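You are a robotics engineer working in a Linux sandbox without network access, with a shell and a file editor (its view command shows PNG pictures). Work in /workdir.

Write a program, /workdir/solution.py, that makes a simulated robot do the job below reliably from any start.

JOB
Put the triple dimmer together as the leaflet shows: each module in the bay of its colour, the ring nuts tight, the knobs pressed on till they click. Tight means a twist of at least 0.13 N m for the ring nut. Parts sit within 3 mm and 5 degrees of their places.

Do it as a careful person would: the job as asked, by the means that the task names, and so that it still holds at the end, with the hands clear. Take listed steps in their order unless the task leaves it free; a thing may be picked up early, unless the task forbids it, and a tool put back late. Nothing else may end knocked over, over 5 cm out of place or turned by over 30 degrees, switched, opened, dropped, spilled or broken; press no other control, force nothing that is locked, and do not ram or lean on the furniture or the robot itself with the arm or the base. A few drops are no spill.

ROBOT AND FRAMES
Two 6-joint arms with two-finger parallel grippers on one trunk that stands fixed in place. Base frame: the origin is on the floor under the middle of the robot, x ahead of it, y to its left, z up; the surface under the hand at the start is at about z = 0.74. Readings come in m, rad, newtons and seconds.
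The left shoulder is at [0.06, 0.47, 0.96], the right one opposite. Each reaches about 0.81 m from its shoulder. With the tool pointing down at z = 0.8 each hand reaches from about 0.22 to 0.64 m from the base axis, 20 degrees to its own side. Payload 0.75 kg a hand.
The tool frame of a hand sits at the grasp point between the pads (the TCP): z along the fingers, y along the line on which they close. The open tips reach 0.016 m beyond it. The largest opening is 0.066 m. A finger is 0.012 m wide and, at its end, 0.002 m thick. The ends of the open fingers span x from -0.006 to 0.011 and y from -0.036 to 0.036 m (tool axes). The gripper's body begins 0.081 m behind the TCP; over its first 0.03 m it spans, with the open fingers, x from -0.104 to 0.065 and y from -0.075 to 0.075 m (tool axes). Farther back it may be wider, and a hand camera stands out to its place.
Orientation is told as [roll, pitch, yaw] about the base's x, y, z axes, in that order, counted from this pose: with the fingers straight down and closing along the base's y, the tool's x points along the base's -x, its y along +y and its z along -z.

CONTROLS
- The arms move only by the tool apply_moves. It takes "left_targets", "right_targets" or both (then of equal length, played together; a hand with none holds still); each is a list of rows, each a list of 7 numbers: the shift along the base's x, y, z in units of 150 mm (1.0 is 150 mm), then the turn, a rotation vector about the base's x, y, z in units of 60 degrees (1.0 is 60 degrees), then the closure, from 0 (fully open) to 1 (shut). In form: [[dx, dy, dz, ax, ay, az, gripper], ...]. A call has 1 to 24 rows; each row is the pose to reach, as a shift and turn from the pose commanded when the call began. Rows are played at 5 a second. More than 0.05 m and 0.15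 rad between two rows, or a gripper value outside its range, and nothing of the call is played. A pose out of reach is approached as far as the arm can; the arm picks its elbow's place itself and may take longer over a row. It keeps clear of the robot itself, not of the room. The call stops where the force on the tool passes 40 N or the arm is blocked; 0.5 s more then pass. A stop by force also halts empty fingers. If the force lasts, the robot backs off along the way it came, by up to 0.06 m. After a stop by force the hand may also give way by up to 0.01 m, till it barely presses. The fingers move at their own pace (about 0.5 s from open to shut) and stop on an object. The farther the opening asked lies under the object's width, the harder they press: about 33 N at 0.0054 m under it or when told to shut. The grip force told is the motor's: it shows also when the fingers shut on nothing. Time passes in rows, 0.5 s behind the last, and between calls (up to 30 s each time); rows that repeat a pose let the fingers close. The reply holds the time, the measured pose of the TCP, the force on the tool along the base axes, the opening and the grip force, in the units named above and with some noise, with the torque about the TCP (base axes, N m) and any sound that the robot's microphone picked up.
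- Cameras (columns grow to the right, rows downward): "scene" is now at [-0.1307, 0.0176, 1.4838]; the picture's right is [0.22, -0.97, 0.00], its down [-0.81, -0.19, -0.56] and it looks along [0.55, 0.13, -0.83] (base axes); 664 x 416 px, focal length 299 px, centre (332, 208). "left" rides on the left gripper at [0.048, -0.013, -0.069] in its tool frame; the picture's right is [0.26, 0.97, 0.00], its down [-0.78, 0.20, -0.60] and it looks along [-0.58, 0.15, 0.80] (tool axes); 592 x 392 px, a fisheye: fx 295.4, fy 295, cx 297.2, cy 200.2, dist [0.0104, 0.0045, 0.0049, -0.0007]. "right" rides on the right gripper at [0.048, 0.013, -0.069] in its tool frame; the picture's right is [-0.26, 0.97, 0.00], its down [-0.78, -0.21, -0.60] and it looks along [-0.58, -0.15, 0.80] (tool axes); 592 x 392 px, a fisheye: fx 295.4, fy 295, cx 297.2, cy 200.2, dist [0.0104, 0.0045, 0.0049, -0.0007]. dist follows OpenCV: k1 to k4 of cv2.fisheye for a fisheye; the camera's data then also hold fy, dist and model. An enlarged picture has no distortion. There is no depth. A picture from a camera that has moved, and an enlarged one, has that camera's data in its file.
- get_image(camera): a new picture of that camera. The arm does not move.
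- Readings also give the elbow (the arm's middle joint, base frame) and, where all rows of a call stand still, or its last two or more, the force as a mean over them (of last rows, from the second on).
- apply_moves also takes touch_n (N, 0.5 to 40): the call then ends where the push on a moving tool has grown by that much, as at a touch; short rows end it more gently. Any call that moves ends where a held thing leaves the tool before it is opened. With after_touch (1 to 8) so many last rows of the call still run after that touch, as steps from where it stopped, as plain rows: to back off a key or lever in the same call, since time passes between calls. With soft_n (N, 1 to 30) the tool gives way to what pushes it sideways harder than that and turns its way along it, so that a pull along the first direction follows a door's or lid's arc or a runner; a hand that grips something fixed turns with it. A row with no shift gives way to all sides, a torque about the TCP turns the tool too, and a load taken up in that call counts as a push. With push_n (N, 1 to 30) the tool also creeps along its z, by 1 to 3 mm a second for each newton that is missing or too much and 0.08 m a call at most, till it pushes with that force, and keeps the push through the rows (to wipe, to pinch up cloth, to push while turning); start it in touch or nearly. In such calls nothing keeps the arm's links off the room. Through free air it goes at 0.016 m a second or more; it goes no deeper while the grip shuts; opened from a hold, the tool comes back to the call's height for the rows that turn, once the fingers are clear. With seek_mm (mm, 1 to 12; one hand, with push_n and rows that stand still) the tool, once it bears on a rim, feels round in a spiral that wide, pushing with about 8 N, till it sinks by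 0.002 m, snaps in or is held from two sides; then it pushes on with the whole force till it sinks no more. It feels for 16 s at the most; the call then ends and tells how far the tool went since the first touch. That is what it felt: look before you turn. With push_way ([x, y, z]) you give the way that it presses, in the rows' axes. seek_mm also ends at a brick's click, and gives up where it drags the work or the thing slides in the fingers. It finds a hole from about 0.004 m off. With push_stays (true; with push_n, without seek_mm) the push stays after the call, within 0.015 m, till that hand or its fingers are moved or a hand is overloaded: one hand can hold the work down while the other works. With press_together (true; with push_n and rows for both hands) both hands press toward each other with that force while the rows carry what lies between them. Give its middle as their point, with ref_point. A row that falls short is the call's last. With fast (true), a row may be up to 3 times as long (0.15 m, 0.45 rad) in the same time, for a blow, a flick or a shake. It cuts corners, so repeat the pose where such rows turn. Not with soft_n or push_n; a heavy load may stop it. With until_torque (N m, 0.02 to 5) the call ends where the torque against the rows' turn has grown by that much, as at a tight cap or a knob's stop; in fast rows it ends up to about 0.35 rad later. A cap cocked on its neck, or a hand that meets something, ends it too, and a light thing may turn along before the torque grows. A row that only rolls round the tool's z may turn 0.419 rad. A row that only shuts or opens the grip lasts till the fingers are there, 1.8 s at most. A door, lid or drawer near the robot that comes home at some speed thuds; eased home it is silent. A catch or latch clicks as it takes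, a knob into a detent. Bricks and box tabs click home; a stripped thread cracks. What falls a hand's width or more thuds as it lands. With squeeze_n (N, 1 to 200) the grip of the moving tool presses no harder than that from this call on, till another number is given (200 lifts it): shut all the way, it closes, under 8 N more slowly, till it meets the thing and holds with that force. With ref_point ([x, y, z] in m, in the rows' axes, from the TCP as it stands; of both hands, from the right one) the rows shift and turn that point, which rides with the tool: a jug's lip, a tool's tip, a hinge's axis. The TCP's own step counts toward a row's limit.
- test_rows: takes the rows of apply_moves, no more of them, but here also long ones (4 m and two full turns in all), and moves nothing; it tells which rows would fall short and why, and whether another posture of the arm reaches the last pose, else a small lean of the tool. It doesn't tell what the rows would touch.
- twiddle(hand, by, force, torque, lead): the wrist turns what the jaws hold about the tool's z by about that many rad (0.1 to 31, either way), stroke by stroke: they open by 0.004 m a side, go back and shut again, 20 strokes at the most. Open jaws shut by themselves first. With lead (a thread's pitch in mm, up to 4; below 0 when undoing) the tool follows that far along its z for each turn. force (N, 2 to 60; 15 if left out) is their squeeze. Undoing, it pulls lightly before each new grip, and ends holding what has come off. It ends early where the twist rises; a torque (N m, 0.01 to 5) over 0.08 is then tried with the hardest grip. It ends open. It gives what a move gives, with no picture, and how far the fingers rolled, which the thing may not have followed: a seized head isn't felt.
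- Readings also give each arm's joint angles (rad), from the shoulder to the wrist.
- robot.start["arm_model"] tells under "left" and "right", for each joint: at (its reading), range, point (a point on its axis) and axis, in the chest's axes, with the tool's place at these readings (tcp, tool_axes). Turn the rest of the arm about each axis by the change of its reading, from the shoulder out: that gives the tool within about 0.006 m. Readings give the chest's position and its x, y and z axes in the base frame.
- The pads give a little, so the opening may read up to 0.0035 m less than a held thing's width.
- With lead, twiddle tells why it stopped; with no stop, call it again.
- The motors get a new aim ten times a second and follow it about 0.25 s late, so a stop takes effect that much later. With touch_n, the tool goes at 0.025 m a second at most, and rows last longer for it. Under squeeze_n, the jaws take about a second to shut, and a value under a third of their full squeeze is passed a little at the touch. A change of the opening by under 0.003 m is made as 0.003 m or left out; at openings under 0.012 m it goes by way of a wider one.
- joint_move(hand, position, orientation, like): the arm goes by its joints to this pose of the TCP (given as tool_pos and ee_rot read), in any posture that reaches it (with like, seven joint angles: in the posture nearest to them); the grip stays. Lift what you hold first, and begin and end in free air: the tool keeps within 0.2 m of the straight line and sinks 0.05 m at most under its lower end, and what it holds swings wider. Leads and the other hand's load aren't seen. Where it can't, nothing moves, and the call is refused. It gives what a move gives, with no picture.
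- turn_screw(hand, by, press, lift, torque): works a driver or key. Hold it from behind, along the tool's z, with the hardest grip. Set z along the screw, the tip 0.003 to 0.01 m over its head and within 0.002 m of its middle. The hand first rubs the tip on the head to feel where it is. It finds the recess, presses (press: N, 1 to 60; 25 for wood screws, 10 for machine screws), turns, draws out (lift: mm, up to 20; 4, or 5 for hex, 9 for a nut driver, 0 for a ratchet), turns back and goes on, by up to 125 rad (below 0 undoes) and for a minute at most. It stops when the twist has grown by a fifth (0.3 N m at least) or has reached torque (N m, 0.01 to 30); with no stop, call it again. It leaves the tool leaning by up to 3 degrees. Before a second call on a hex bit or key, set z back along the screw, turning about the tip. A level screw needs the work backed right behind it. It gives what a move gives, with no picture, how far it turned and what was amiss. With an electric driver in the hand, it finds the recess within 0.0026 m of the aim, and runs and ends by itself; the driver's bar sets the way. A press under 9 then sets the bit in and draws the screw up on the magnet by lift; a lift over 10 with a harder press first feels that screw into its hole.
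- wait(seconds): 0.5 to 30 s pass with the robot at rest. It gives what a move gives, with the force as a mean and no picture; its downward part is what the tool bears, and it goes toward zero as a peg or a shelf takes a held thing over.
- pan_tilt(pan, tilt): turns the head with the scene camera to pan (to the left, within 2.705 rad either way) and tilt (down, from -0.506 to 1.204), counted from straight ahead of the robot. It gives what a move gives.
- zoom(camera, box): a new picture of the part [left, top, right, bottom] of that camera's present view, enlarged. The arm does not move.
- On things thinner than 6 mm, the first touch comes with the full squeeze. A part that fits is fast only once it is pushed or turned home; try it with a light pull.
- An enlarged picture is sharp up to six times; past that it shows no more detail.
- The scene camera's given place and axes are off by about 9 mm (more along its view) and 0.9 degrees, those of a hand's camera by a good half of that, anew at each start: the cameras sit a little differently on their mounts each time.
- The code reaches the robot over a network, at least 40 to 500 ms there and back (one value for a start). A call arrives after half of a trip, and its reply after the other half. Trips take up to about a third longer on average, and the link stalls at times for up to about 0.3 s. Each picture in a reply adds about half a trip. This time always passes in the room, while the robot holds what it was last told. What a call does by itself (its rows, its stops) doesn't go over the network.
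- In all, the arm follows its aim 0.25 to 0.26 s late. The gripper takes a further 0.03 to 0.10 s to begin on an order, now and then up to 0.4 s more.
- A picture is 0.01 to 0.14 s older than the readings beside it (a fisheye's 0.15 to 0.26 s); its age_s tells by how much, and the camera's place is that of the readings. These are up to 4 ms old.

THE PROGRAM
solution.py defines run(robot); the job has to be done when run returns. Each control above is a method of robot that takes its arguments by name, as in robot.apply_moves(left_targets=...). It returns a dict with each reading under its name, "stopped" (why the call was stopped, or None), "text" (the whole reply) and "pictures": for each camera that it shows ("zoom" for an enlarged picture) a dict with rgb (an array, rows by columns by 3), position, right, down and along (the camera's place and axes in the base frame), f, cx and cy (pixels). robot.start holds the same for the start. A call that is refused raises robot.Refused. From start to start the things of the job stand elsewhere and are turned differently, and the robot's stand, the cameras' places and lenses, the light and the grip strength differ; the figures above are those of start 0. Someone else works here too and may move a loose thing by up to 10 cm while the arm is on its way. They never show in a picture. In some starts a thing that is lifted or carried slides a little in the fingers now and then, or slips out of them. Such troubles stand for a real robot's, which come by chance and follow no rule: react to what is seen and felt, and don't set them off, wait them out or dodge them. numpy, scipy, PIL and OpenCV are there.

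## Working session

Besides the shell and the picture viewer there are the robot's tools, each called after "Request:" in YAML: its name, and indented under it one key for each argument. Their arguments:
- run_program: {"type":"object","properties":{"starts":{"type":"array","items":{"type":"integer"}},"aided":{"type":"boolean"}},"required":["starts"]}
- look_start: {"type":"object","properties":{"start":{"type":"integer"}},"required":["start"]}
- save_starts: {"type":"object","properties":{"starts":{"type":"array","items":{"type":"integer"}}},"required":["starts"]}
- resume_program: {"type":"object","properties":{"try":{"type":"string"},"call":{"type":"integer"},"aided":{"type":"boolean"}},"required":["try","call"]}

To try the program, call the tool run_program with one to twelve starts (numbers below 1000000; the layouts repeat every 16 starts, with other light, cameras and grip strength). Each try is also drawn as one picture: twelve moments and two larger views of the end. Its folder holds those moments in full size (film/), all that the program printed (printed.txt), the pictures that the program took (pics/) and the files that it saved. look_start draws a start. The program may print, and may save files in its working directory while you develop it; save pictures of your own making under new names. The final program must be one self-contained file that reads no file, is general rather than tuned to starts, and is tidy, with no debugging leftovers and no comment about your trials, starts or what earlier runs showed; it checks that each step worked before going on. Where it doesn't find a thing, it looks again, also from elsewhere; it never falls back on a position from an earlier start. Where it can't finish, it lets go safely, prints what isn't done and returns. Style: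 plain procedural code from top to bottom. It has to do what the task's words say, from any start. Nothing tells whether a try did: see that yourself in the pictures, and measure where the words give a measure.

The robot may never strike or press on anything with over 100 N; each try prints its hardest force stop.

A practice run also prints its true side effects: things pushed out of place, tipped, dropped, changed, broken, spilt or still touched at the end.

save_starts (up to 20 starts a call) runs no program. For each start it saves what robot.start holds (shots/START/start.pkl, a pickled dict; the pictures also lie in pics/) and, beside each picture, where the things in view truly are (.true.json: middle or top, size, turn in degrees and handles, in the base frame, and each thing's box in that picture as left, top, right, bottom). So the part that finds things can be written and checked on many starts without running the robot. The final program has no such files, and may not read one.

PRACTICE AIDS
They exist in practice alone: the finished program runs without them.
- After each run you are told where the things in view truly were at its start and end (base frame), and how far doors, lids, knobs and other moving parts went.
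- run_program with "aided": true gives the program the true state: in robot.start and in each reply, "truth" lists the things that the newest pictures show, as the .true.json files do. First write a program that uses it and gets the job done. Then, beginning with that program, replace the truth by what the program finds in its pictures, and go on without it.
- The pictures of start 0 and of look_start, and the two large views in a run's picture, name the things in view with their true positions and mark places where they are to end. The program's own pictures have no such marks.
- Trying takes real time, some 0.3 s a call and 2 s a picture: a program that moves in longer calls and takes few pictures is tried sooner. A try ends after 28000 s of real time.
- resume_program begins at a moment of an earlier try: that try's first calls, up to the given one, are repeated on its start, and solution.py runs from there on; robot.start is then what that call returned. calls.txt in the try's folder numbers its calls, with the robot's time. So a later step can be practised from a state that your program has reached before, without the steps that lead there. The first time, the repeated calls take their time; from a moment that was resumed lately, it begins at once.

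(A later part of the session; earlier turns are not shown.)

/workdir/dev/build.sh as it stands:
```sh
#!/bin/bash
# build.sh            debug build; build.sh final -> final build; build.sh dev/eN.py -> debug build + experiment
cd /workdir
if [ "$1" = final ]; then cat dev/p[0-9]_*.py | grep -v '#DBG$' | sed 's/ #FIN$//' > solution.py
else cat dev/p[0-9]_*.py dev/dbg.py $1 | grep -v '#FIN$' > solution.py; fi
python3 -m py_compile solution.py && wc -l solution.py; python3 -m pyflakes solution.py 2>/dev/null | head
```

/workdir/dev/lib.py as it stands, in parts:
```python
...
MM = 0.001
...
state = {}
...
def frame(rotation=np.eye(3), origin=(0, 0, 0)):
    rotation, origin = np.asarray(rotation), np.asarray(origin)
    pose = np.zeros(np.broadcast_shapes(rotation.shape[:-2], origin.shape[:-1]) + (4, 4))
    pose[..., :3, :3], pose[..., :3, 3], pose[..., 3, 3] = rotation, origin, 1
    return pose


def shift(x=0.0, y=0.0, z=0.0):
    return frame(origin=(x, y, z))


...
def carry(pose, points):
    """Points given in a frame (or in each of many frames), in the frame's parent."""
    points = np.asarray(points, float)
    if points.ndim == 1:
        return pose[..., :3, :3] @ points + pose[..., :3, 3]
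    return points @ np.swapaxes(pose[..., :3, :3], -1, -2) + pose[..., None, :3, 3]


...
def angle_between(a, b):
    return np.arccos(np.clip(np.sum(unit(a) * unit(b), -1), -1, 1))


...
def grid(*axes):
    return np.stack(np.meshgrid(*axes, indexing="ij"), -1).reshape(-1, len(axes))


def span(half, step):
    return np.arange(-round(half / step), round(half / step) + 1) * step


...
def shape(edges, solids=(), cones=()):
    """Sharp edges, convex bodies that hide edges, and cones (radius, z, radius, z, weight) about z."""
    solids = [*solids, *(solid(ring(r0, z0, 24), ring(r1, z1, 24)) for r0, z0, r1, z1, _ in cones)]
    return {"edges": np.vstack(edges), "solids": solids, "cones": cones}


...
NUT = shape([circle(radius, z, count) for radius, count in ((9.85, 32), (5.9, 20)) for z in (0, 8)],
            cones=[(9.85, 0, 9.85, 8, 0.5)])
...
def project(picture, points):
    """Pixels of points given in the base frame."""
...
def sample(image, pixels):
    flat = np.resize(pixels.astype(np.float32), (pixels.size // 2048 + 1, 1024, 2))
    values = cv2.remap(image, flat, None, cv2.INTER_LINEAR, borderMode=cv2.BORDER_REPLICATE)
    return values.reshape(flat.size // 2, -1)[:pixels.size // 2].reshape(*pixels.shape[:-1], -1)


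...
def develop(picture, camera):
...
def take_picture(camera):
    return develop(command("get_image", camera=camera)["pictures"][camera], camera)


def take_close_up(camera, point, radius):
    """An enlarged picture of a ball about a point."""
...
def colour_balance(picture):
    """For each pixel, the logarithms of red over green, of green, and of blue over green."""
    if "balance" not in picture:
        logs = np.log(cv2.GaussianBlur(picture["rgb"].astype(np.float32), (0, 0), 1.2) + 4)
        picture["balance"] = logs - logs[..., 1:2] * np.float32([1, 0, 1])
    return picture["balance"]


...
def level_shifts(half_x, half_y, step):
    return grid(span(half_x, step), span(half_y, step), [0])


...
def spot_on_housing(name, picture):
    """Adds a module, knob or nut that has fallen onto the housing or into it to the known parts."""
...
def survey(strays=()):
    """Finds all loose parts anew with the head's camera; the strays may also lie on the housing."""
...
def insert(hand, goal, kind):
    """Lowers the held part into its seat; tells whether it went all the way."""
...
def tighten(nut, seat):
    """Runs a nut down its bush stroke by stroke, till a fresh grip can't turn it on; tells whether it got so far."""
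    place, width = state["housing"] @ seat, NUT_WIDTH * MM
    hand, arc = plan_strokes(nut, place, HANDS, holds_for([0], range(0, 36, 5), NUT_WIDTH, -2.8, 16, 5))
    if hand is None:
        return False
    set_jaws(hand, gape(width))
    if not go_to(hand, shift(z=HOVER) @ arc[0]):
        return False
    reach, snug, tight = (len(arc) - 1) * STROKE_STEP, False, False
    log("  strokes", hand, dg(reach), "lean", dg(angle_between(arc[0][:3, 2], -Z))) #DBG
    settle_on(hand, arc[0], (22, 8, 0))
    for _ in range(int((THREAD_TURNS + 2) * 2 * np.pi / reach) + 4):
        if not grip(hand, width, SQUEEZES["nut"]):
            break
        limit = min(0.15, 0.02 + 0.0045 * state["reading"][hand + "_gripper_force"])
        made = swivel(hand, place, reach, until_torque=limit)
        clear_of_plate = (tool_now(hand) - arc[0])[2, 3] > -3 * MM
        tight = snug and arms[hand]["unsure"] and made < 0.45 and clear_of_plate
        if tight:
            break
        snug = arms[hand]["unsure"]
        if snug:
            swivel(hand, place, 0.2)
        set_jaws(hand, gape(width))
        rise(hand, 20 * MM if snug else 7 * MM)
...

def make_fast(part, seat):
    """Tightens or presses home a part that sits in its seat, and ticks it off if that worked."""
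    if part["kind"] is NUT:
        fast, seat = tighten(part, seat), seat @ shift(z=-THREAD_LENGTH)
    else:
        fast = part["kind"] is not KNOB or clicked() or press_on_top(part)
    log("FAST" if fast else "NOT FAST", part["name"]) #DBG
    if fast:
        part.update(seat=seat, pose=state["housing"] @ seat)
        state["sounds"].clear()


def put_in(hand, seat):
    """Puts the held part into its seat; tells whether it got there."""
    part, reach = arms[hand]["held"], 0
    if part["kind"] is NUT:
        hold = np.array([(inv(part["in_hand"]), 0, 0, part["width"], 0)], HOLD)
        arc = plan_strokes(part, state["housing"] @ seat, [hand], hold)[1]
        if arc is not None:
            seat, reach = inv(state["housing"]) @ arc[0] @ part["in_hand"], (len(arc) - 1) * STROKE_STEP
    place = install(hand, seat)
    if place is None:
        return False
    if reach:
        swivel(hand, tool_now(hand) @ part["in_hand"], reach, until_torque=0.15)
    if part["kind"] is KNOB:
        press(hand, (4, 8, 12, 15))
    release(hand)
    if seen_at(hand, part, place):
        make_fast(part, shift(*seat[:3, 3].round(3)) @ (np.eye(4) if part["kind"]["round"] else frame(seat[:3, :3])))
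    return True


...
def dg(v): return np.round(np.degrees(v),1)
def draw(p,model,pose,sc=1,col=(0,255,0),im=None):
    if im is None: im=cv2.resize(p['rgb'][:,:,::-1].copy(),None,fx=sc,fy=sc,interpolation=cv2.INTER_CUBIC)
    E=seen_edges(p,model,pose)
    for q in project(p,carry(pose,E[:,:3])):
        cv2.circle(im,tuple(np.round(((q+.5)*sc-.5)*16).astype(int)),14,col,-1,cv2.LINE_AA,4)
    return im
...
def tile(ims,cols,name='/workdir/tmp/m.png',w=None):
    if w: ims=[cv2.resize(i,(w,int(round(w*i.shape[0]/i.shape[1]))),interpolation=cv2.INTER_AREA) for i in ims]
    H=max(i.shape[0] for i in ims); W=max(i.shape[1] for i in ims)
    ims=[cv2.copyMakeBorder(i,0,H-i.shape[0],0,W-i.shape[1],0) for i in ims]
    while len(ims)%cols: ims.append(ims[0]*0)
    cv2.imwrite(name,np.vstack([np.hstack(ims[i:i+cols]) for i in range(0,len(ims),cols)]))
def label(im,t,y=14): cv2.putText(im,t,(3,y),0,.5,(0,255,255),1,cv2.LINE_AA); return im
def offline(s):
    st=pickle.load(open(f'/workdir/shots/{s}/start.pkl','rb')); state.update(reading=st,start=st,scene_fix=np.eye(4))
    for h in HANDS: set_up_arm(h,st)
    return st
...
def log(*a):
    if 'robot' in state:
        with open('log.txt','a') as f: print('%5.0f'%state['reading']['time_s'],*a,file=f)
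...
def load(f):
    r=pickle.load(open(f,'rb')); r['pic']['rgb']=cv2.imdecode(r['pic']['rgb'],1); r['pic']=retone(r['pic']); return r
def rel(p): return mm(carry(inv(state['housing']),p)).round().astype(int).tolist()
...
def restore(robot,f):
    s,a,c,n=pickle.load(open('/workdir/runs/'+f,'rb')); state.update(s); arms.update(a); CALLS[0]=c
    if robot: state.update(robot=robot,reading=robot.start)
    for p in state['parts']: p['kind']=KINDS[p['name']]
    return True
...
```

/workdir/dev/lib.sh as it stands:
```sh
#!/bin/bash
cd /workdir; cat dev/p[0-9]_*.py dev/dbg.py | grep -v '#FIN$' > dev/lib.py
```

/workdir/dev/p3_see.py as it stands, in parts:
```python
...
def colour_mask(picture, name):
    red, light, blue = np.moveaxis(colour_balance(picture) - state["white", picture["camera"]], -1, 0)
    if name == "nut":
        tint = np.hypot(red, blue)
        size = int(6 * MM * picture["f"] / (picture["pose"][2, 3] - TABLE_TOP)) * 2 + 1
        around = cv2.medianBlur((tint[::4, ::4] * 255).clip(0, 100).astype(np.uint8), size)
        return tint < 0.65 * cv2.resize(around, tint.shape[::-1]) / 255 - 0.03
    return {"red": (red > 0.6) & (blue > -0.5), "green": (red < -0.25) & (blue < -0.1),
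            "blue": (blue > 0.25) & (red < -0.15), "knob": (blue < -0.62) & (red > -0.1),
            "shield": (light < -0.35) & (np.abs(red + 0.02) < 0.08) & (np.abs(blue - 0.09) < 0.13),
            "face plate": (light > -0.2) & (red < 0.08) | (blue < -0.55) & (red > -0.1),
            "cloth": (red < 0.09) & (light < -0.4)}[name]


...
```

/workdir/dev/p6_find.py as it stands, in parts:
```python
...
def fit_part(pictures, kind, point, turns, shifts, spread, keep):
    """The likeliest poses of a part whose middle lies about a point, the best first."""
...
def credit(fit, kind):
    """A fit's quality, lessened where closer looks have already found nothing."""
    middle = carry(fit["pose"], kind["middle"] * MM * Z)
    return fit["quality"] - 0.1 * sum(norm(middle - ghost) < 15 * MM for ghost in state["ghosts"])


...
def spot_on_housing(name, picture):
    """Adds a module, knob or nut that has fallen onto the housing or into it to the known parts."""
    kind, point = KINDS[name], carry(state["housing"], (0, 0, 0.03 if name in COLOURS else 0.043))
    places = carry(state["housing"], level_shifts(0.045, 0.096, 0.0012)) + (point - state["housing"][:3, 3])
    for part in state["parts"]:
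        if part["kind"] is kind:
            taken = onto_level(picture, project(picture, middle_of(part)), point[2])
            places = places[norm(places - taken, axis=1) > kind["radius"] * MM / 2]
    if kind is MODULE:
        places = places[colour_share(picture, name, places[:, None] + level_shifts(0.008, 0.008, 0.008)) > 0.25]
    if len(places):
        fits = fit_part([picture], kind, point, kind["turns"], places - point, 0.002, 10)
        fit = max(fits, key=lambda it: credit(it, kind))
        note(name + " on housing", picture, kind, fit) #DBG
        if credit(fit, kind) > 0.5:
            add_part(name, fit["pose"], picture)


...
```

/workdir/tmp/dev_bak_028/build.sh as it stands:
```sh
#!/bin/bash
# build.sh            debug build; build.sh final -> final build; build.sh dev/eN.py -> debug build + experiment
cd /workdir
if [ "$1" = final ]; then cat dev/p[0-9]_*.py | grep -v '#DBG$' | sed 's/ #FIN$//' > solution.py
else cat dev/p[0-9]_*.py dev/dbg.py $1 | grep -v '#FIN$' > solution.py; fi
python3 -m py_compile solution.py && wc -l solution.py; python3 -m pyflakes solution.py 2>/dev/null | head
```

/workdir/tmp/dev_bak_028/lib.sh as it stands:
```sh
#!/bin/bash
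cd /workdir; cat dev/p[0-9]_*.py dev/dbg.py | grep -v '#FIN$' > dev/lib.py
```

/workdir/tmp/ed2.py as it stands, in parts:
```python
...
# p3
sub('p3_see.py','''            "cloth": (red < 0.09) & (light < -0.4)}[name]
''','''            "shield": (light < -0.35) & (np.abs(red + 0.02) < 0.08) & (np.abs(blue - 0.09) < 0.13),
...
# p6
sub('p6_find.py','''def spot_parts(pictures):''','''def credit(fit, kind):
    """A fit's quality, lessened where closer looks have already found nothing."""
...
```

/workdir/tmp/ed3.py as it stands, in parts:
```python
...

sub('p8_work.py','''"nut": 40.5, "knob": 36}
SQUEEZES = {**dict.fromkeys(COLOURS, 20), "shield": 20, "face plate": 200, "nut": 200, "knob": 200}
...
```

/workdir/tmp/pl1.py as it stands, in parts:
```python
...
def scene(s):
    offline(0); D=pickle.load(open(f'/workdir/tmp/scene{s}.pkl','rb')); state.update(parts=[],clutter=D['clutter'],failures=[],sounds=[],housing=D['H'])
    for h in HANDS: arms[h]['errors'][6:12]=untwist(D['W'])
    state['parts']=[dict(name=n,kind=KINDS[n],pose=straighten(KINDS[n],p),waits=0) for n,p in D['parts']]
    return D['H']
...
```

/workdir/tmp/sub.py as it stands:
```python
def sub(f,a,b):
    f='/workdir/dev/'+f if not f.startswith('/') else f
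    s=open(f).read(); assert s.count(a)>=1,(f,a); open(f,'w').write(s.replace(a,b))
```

```bash
cd /workdir; cat > tmp/ed4.py <<'E'
from sub import sub
sub('p8_work.py','''make_fast(part, shift(*seat[:3, 3].round(3)) @ (np.eye(4) if part["kind"]["round"] else frame(seat[:3, :3])))''','make_fast(part, seat)')
sub('p8_work.py','NUT_WIDTH, -2.8, 16, 5','NUT_WIDTH, -2.3, 16, 5')
sub('p8_work.py','[2, 3] > -3 * MM','[2, 3] > -3.5 * MM')
E
cd tmp; python3 ed4.py; cd ..; dev/lib.sh; cat > tmp/sv1.py <<'E'
import sys; sys.path.insert(0,'/workdir/dev')
import lib
from lib import *
import glob,json
offline(0)
def pics(d):
    out=[]
    for f in sorted(glob.glob(d+'/pics/*.json')):
        if '.true' in f: continue
        out.append(f)
    return out
d='/workdir/runs/026_start39'
print([os.path.basename(f) for f in pics(d)][:40]); print(open(pics(d)[5]).read()[:600])
E
python3 tmp/sv1.py; sed -n 1,12p runs/026_start39/calls.txt; sed -n 236,252p runs/026_start39/calls.txt
```

```text
['000_left.json', '000_right.json', '000_scene.json', '004_scene.json', '005_zoom.json', '006_scene.json', '007_zoom.json', '008_zoom.json', '009_zoom.json', '010_zoom.json', '011_zoom.json', '012_zoom.json', '013_zoom.json', '016_zoom.json', '019_zoom.json', '022_zoom.json', '025_zoom.json', '027_zoom.json', '031_zoom.json', '035_zoom.json', '038_zoom.json', '040_zoom.json', '043_zoom.json', '048_zoom.json', '052_zoom.json', '055_zoom.json', '057_zoom.json', '060_zoom.json', '064_zoom.json', '068_zoom.json', '070_zoom.json', '073_zoom.json', '075_zoom.json', '076_scene.json', '082_zoom.json', '086_zoom.json', '090_zoom.json', '097_zoom.json', '100_zoom.json', '101_zoom.json']
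{"position": [-0.118, -0.0082, 1.4983], "right": [-0.0924, -0.9957, 0.0], "down": [-0.7172, 0.0666, -0.6937], "along": [0.6907, -0.0641, -0.7203], "f": 248.0, "cx": 332.0, "cy": 208.0, "age_s": 0.103}
1 4.4 s apply_moves
2 8.8 s apply_moves
3 8.9 s get_image
4 13.4 s zoom
5 14.8 s get_image
6 14.9 s zoom
7 16.7 s zoom
8 17.4 s zoom
9 17.8 s zoom
10 17.9 s zoom
11 18.1 s zoom
12 18.3 s zoom
236 476.4 s apply_moves
237 479.6 s apply_moves
238 482.8 s apply_moves
239 482.9 s get_image
240 483.1 s zoom
241 484.6 s zoom
242 485.4 s zoom
243 486.1 s zoom
244 494.3 s zoom
245 504.6 s zoom
246 505.0 s zoom
247 505.2 s zoom
248 505.3 s zoom
249 505.5 s zoom
250 509.4 s get_image
251 513.7 s apply_moves
252 517.7 s apply_moves
```

```bash
cd /workdir; cat > tmp/replay.py <<'E'
import sys; sys.path.insert(0,'/workdir/dev')
import lib
from lib import *
import glob,json
def loadpic(f):
    p=json.load(open(f)); g=[x for x in glob.glob(f[:-5]+'.*') if x.endswith(('png','jpg'))][0]; p['rgb']=cv2.imread(g)[:,:,::-1].copy(); return p
def setup(d,ck,lo,hi):
    offline(0); restore(None,d+'/ck/%d.pkl'%ck); state.setdefault('ghosts',[])
    fs=[f for f in sorted(glob.glob('/workdir/runs/'+d+'/pics/*.json')) if '.true' not in f and lo<=int(os.path.basename(f).split('_')[0])<=hi]
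    P=[(f,loadpic(f)) for f in fs]
    lib.park=lambda h:None
    lib.take_picture=lambda cam:develop([p for f,p in P if 'scene' in f][0],'scene')
    def cu(cam,point,radius):
        Q=[develop(p,'scene') for f,p in P if 'zoom' in f]
        k=np.argmin([norm(project(q,point)-np.array(q['rgb'].shape[1::-1])/2)/q['f']+abs(np.log(q['f']*radius/norm(point-q['pose'][:3,3])/200))*.05 for q in Q]); return Q[k]
    lib.take_close_up=cu
    ims=[]
    def note(tag,p,model=None,fit=None,prior=None,quiet=False,**kw):
        if fit: print('  ',tag,'q %.2f'%fit['quality'],rel(fit['pose'][:3,3]),dg(angle_between(fit['pose'][:3,2],Z)),'t %.1f'%time.process_time()); ims.append(label(draw(p,model,fit['pose']),tag))
    lib.note=note; lib.log=print
    return ims
if __name__=='__main__':
    ims=setup('026_start39',210,240,250)
    survey(['face plate'])
    close=lib.take_close_up('scene',state['housing'][:3,3],.11)
    for n in('nut','knob'): spot_on_housing(n,close)
    state['parts']=[p for p in state['parts'] if p['name']!='red']; spot_on_housing('red',close)
    tile(ims,3,w=500)
    import resource; print('rss',resource.getrusage(0).ru_maxrss/1e3)
E
python3 tmp/replay.py
```

```text
   housing q 0.87 [1, 1, 0] 0.1 t 1.6
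   face plate 1.00 q 0.94 [67, -228, 6] 0.3 t 2.3
parts #0 face plate [67, -228, 8] 0; knob [82, -20, 18] 0; knob [130, 120, 13] 1; knob [77, 226, 14] 4; nut [57, 105, 4] 0
   nut on housing q 0.66 [-1, -4, 42] 79.3 t 18.0
   knob on housing q 0.57 [-34, -67, 38] 61.4 t 38.3
   red on housing q 0.36 [-41, -2, 30] 92.6 t 38.7
rss 297.728
```

```bash
cd /workdir; ls runs/026_start39/pics | grep scene.json | tr '\n' ' '
```

```text
000_scene.json 004_scene.json 006_scene.json 076_scene.json 112_scene.json 142_scene.json 179_scene.json 209_scene.json 235_scene.json 242_scene.json 273_scene.json 284_scene.json 292_scene.json 305_scene.json 306_scene.json 318_scene.json 326_scene.json 338_scene.json 346_scene.json 358_scene.json 366_scene.json 378_scene.json 379_scene.json 449_scene.json 451_scene.json 520_scene.json 522_scene.json 534_scene.json 542_scene.json 554_scene.json 562_scene.json 574_scene.json 575_scene.json 643_scene.json 645_scene.json 657_scene.json 665_scene.json 677_scene.json 685_scene.json 697_scene.json 698_scene.json 710_scene.json 718_scene.json 730_scene.json 738_scene.json 750_scene.json 751_scene.json 819_scene.json 821_scene.json 
```

View /workdir/tmp/m.png

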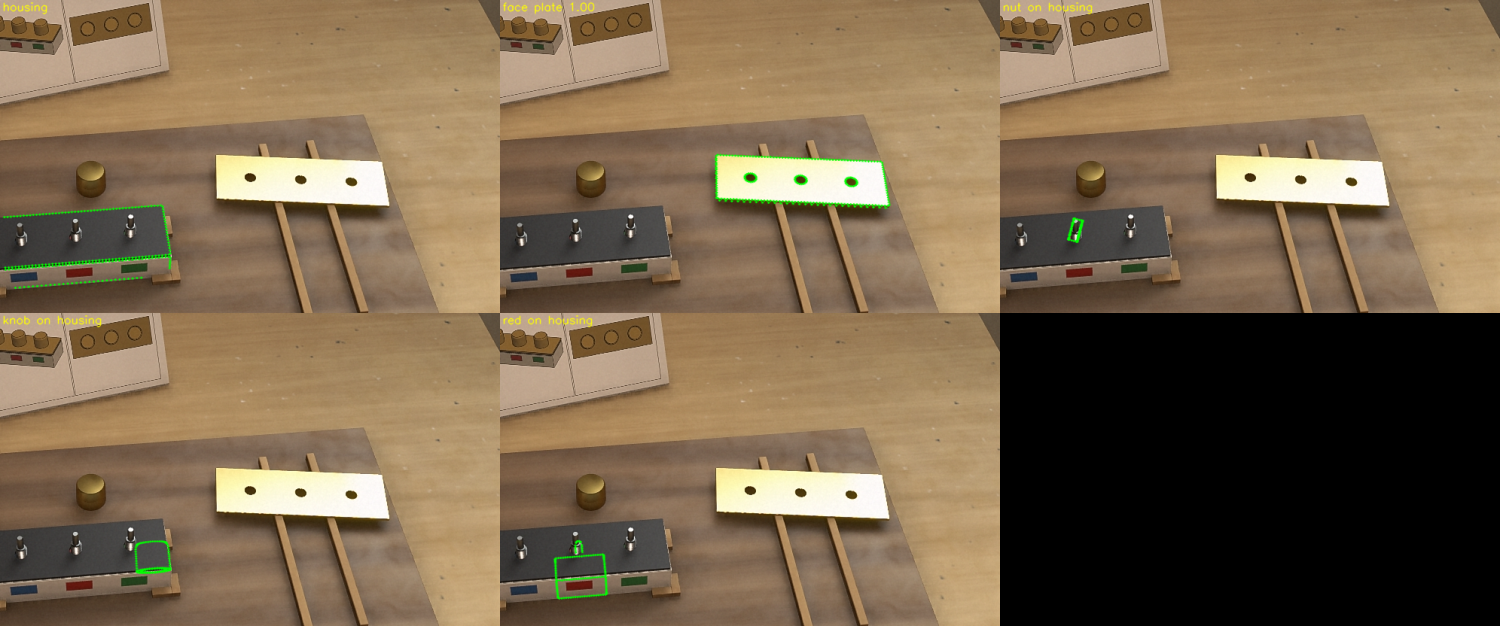

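```bash
cd /workdir; cat > tmp/ed5.py <<'E'
from sub import sub
sub('p6_find.py','''level_shifts(0.045, 0.096, 0.0012)) + (point''','''level_shifts(0.039, 0.093, 0.0015)) + (point''')
sub('p6_find.py','''        fits = fit_part([picture], kind, point, kind["turns"], places - point, 0.002, 10)
''','''        turns = [way for way in kind["turns"] if kind is not NUT or way[2, 2] > 0.6]
        fits = fit_part([picture], kind, point, turns, places - point, 0.002, 10)
''')
E
cd tmp; python3 ed5.py; cd ..; dev/lib.sh; sed -i "s/ims=setup('026_start39',210,240,250)/ims=setup('026_start39',210,int(sys.argv[1]),int(sys.argv[2]))/; s/\*\.05 for q/*.3 for q/" tmp/replay.py; python3 tmp/replay.py 273 283
```

```text
   housing q 0.83 [1, 0, 0] 0.1 t 1.3
   face plate 0.47 q 0.53 [3, -50, 27] 1.3 t 4.4
   face plate 0.53 q 0.60 [-16, -5, 50] 1.9 t 7.4
   face plate 0.53 q 0.31 [32, -58, 25] 30.1 t 10.5
   face plate 0.37 q 0.39 [-11, -99, 44] 1.2 t 13.6
parts #0 knob [83, -20, 17] 0; knob [129, 120, 13] 2; knob [77, 226, 13] 4; nut [-63, 283, 4] 1; nut [-104, 246, 5] 0; nut [57, 105, 4] 0
   nut on housing q 0.77 [-42, 50, 40] 54.4 t 20.5
   knob on housing q 0.57 [-34, -68, 38] 59.3 t 32.8
   red on housing q 0.37 [-41, 0, 30] 92.4 t 33.1
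rss 247.84
```

View /workdir/tmp/m.png

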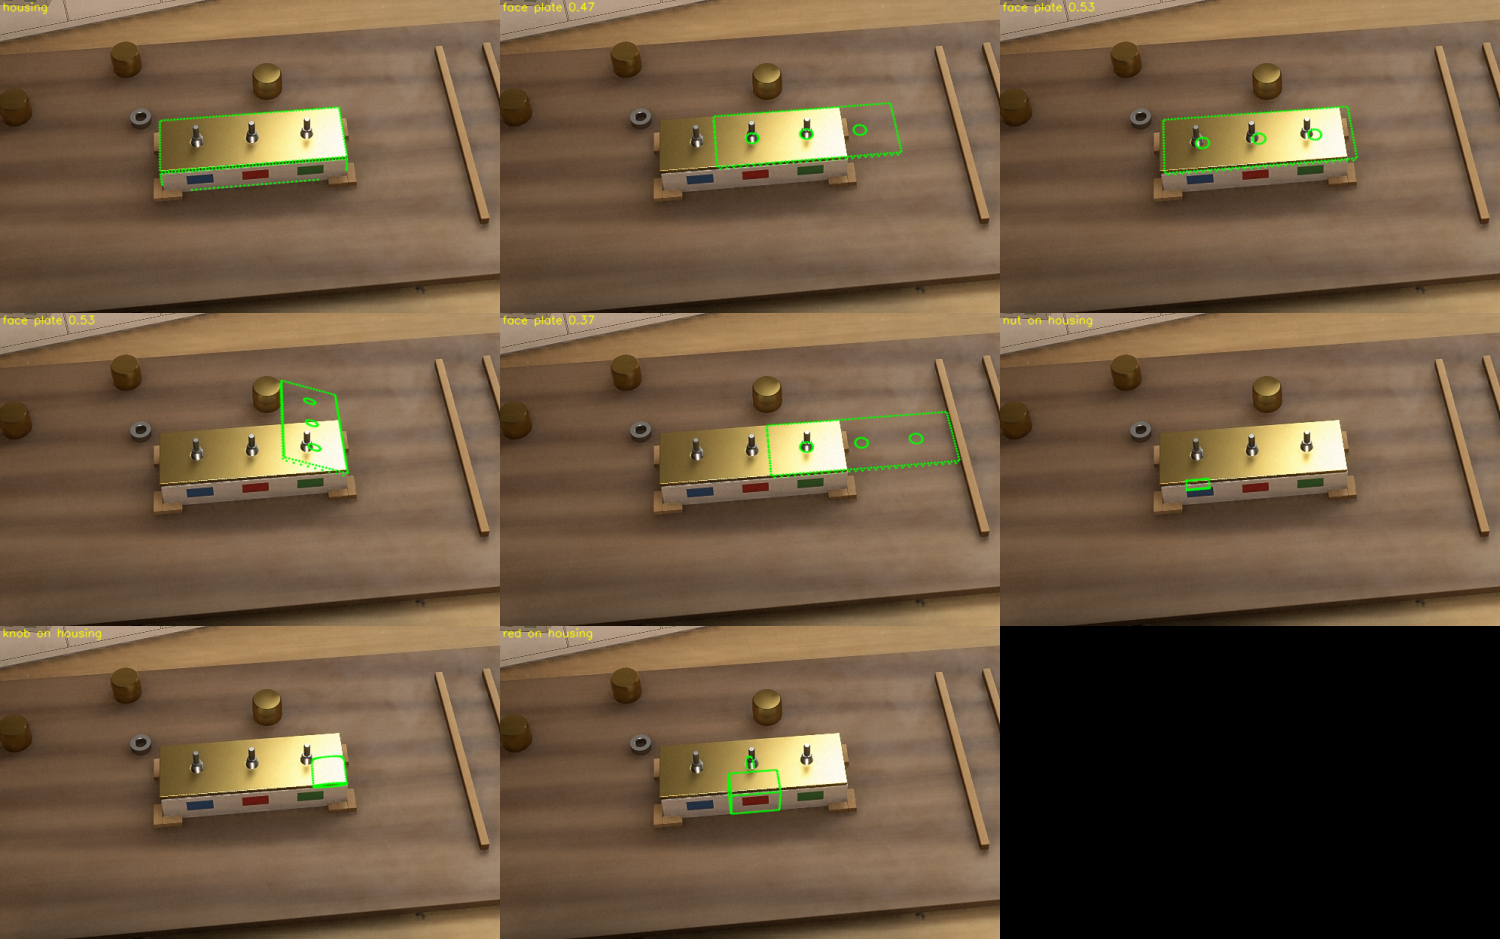

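```bash
cd /workdir; cat > tmp/pc3.py <<'E'
from replay import *
ims=setup('026_start39',210,273,283)
for p in (lib.take_picture('scene'),lib.take_close_up('scene',state['housing'][:3,3],.11)):
    px=project(p,carry(state['housing'],grid([-14],span(75,15),[35])*MM)); print((sample(colour_balance(p),px)-state['white','scene']).round(2).T)
    px=project(p,carry(state['housing'],grid([-100,200,230],span(200,100),[0])*MM)); print((sample(colour_balance(p),px)-state['white','scene']).round(2).T)
E
cd tmp; python3 pc3.py
```

```text
[[-0.04 -0.04 -0.    0.05  0.08  0.09  0.1   0.12  0.13  0.14  0.15]
 [ 0.13  0.13  0.08  0.02 -0.13 -0.3  -0.45 -0.62 -0.78 -0.91 -1.01]
 [-0.15 -0.25 -0.33 -0.41 -0.45 -0.43 -0.5  -0.52 -0.47 -0.52 -0.54]]
[[ 0.13  0.14  0.16  0.17  0.21  0.15  0.18  0.2   0.19  0.09  0.16  0.18  0.12  0.08  0.08]
 [-0.66 -0.73 -0.91 -1.1  -1.27 -0.53 -0.57 -0.65 -0.74 -0.6  -0.55 -0.65 -0.54 -0.43 -0.49]
 [-0.13 -0.14 -0.16 -0.19 -0.23 -0.27 -0.29 -0.3  -0.25 -0.09 -0.26 -0.26 -0.13 -0.08 -0.07]]
[[-0.05 -0.05  0.02 -0.02  0.05  0.09  0.1   0.11  0.13  0.15  0.15]
 [ 0.16  0.15  0.07  0.12  0.02 -0.31 -0.31 -0.47 -0.63 -0.84 -0.88]
 [ 0.03 -0.02 -0.36 -0.3  -0.41 -0.5  -0.49 -0.53 -0.53 -0.57 -0.56]]
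[[ 0.12  0.14  0.16  0.18  0.23  0.13  0.16  0.17  0.22  0.08  0.14  0.18  0.19  0.08  0.08]
 [-0.54 -0.6  -0.79 -0.98 -1.19 -0.4  -0.41 -0.49 -0.83 -0.51 -0.4  -0.48 -0.59 -0.33 -0.33]
 [-0.13 -0.15 -0.18 -0.16 -0.22 -0.26 -0.29 -0.32 -0.33 -0.08 -0.26 -0.31 -0.31 -0.06 -0.06]]
```

```bash
cd /workdir; cat > tmp/ed6.py <<'E'
from sub import sub
sub('p3_see.py','''(light > -0.2) & (red < 0.08) | (blue < -0.55) & (red > -0.1),''','''(light > -0.2) & (red < 0.08) | (blue + red < -0.23) & (red > -0.1),''')
sub('p6_find.py','''level_shifts(0.039, 0.093, 0.0015)) + (point''','''level_shifts(0.027, 0.081, 0.0015)) + (point''')
sub('p6_find.py','''way[2, 2] > 0.6]''','''way[2, 2] > 0.8]''')
E
cd tmp; python3 ed6.py; cd ..; dev/lib.sh; python3 tmp/replay.py 273 283;  python3 tmp/replay.py 6 13 | head -5; cat > tmp/pc4.py <<'E'
from replay import *
for d in ('026_start36','026_start46'):
    ck=min(int(f[:-4]) for f in os.listdir('/workdir/runs/'+d+'/ck'))
    n=sorted(int(os.path.basename(f).split('_')[0]) for f in glob.glob('/workdir/runs/'+d+'/pics/*scene.json') if 'true' not in f)[2]
    setup(d,ck,n,n+8); survey()
E
cd tmp; python3 pc4.py
```

```text
   housing q 0.83 [1, 0, 0] 0.1 t 1.8
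   face plate 0.93 q 0.91 [0, 0, 31] 0.7 t 2.6
parts #0 face plate [0, 0, 32] 0; knob [83, -20, 17] 0; knob [129, 120, 13] 2; knob [77, 226, 13] 4; nut [-63, 283, 4] 1; nut [-104, 246, 5] 0; nut [57, 105, 4] 0
   nut on housing q 0.38 [-10, -44, 40] 37.6 t 6.7
   knob on housing q 0.57 [-34, -68, 38] 59.3 t 10.3
   red on housing q 0.37 [-41, 0, 30] 92.4 t 10.7
rss 247.948
   housing q 0.63 [-2, 0, 0] 0.1 t 1.7
   face plate 1.00 q 0.94 [69, -226, 6] 0.3 t 2.5
parts #0 face plate [69, -226, 8] 0; knob [84, -20, 17] 0; knob [132, 120, 13] 1; knob [79, 226, 13] 1; nut [-62, 283, 5] 0; nut [-101, 246, 4] 1; nut [59, 105, 4] 0
   nut on housing q 0.45 [-17, 1, 40] 34.2 t 10.5
   knob on housing q 0.55 [-13, 82, 44] 92.7 t 13.7
   housing q 0.98 [0, 0, 0] 0.0 t 1.4
   shield 1.00 q 0.94 [-33, -226, 6] 0.3 t 1.9
   face plate 1.00 q 0.93 [66, -226, 7] 0.3 t 2.3
parts #0 shield [-33, -226, 7] 0; face plate [66, -226, 9] 0; red [33, 150, 12] 0; green [115, 298, 12] 0; blue [-61, 168, 11] 0; knob [95, 66, 13] 1; knob [-120, 264, 14] 4; knob [-127, 171, 14] 1; nut [33, 246, 5] 0; nut [27, 314, 5] 0; nut [-122, 328, -10] 66
   housing q 0.97 [0, 0, 0] 0.1 t 7.3
   shield 1.00 q 0.94 [-33, -226, 6] 0.4 t 7.9
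   face plate 1.00 q 0.94 [67, -226, 7] 0.4 t 8.4
parts #0 shield [-33, -226, 7] 0; face plate [67, -226, 8] 0; red [106, 143, 11] 0; green [125, 238, 12] 0; blue [111, 19, 12] 0; knob [-124, 297, 13] 5; knob [44, 141, 12] 0; knob [-18, 286, 13] 4; nut [55, 231, 5] 1; nut [156, 136, 4] 1; nut [106, 86, 5] 0
```

```bash
cd /workdir; python3 - <<'E'
import sys; sys.path.insert(0,'tmp')
from sub import sub
sub('p6_find.py','''        if credit(fit, kind) > 0.5:''','''        if credit(fit, kind) > 0.6:''')
E
dev/build.sh; df -h /workdir | tail -1; du -sh runs/026_start46 runs; free -m
```

```text
1775 solution.py
/dev/vda        252G  3.0G   79G   4% /
136M	runs/026_start46
1.4G	runs
               total        used        free      shared  buff/cache   available
Mem:            3984         333        3512          13         367        3651
Swap:              0           0           0
```

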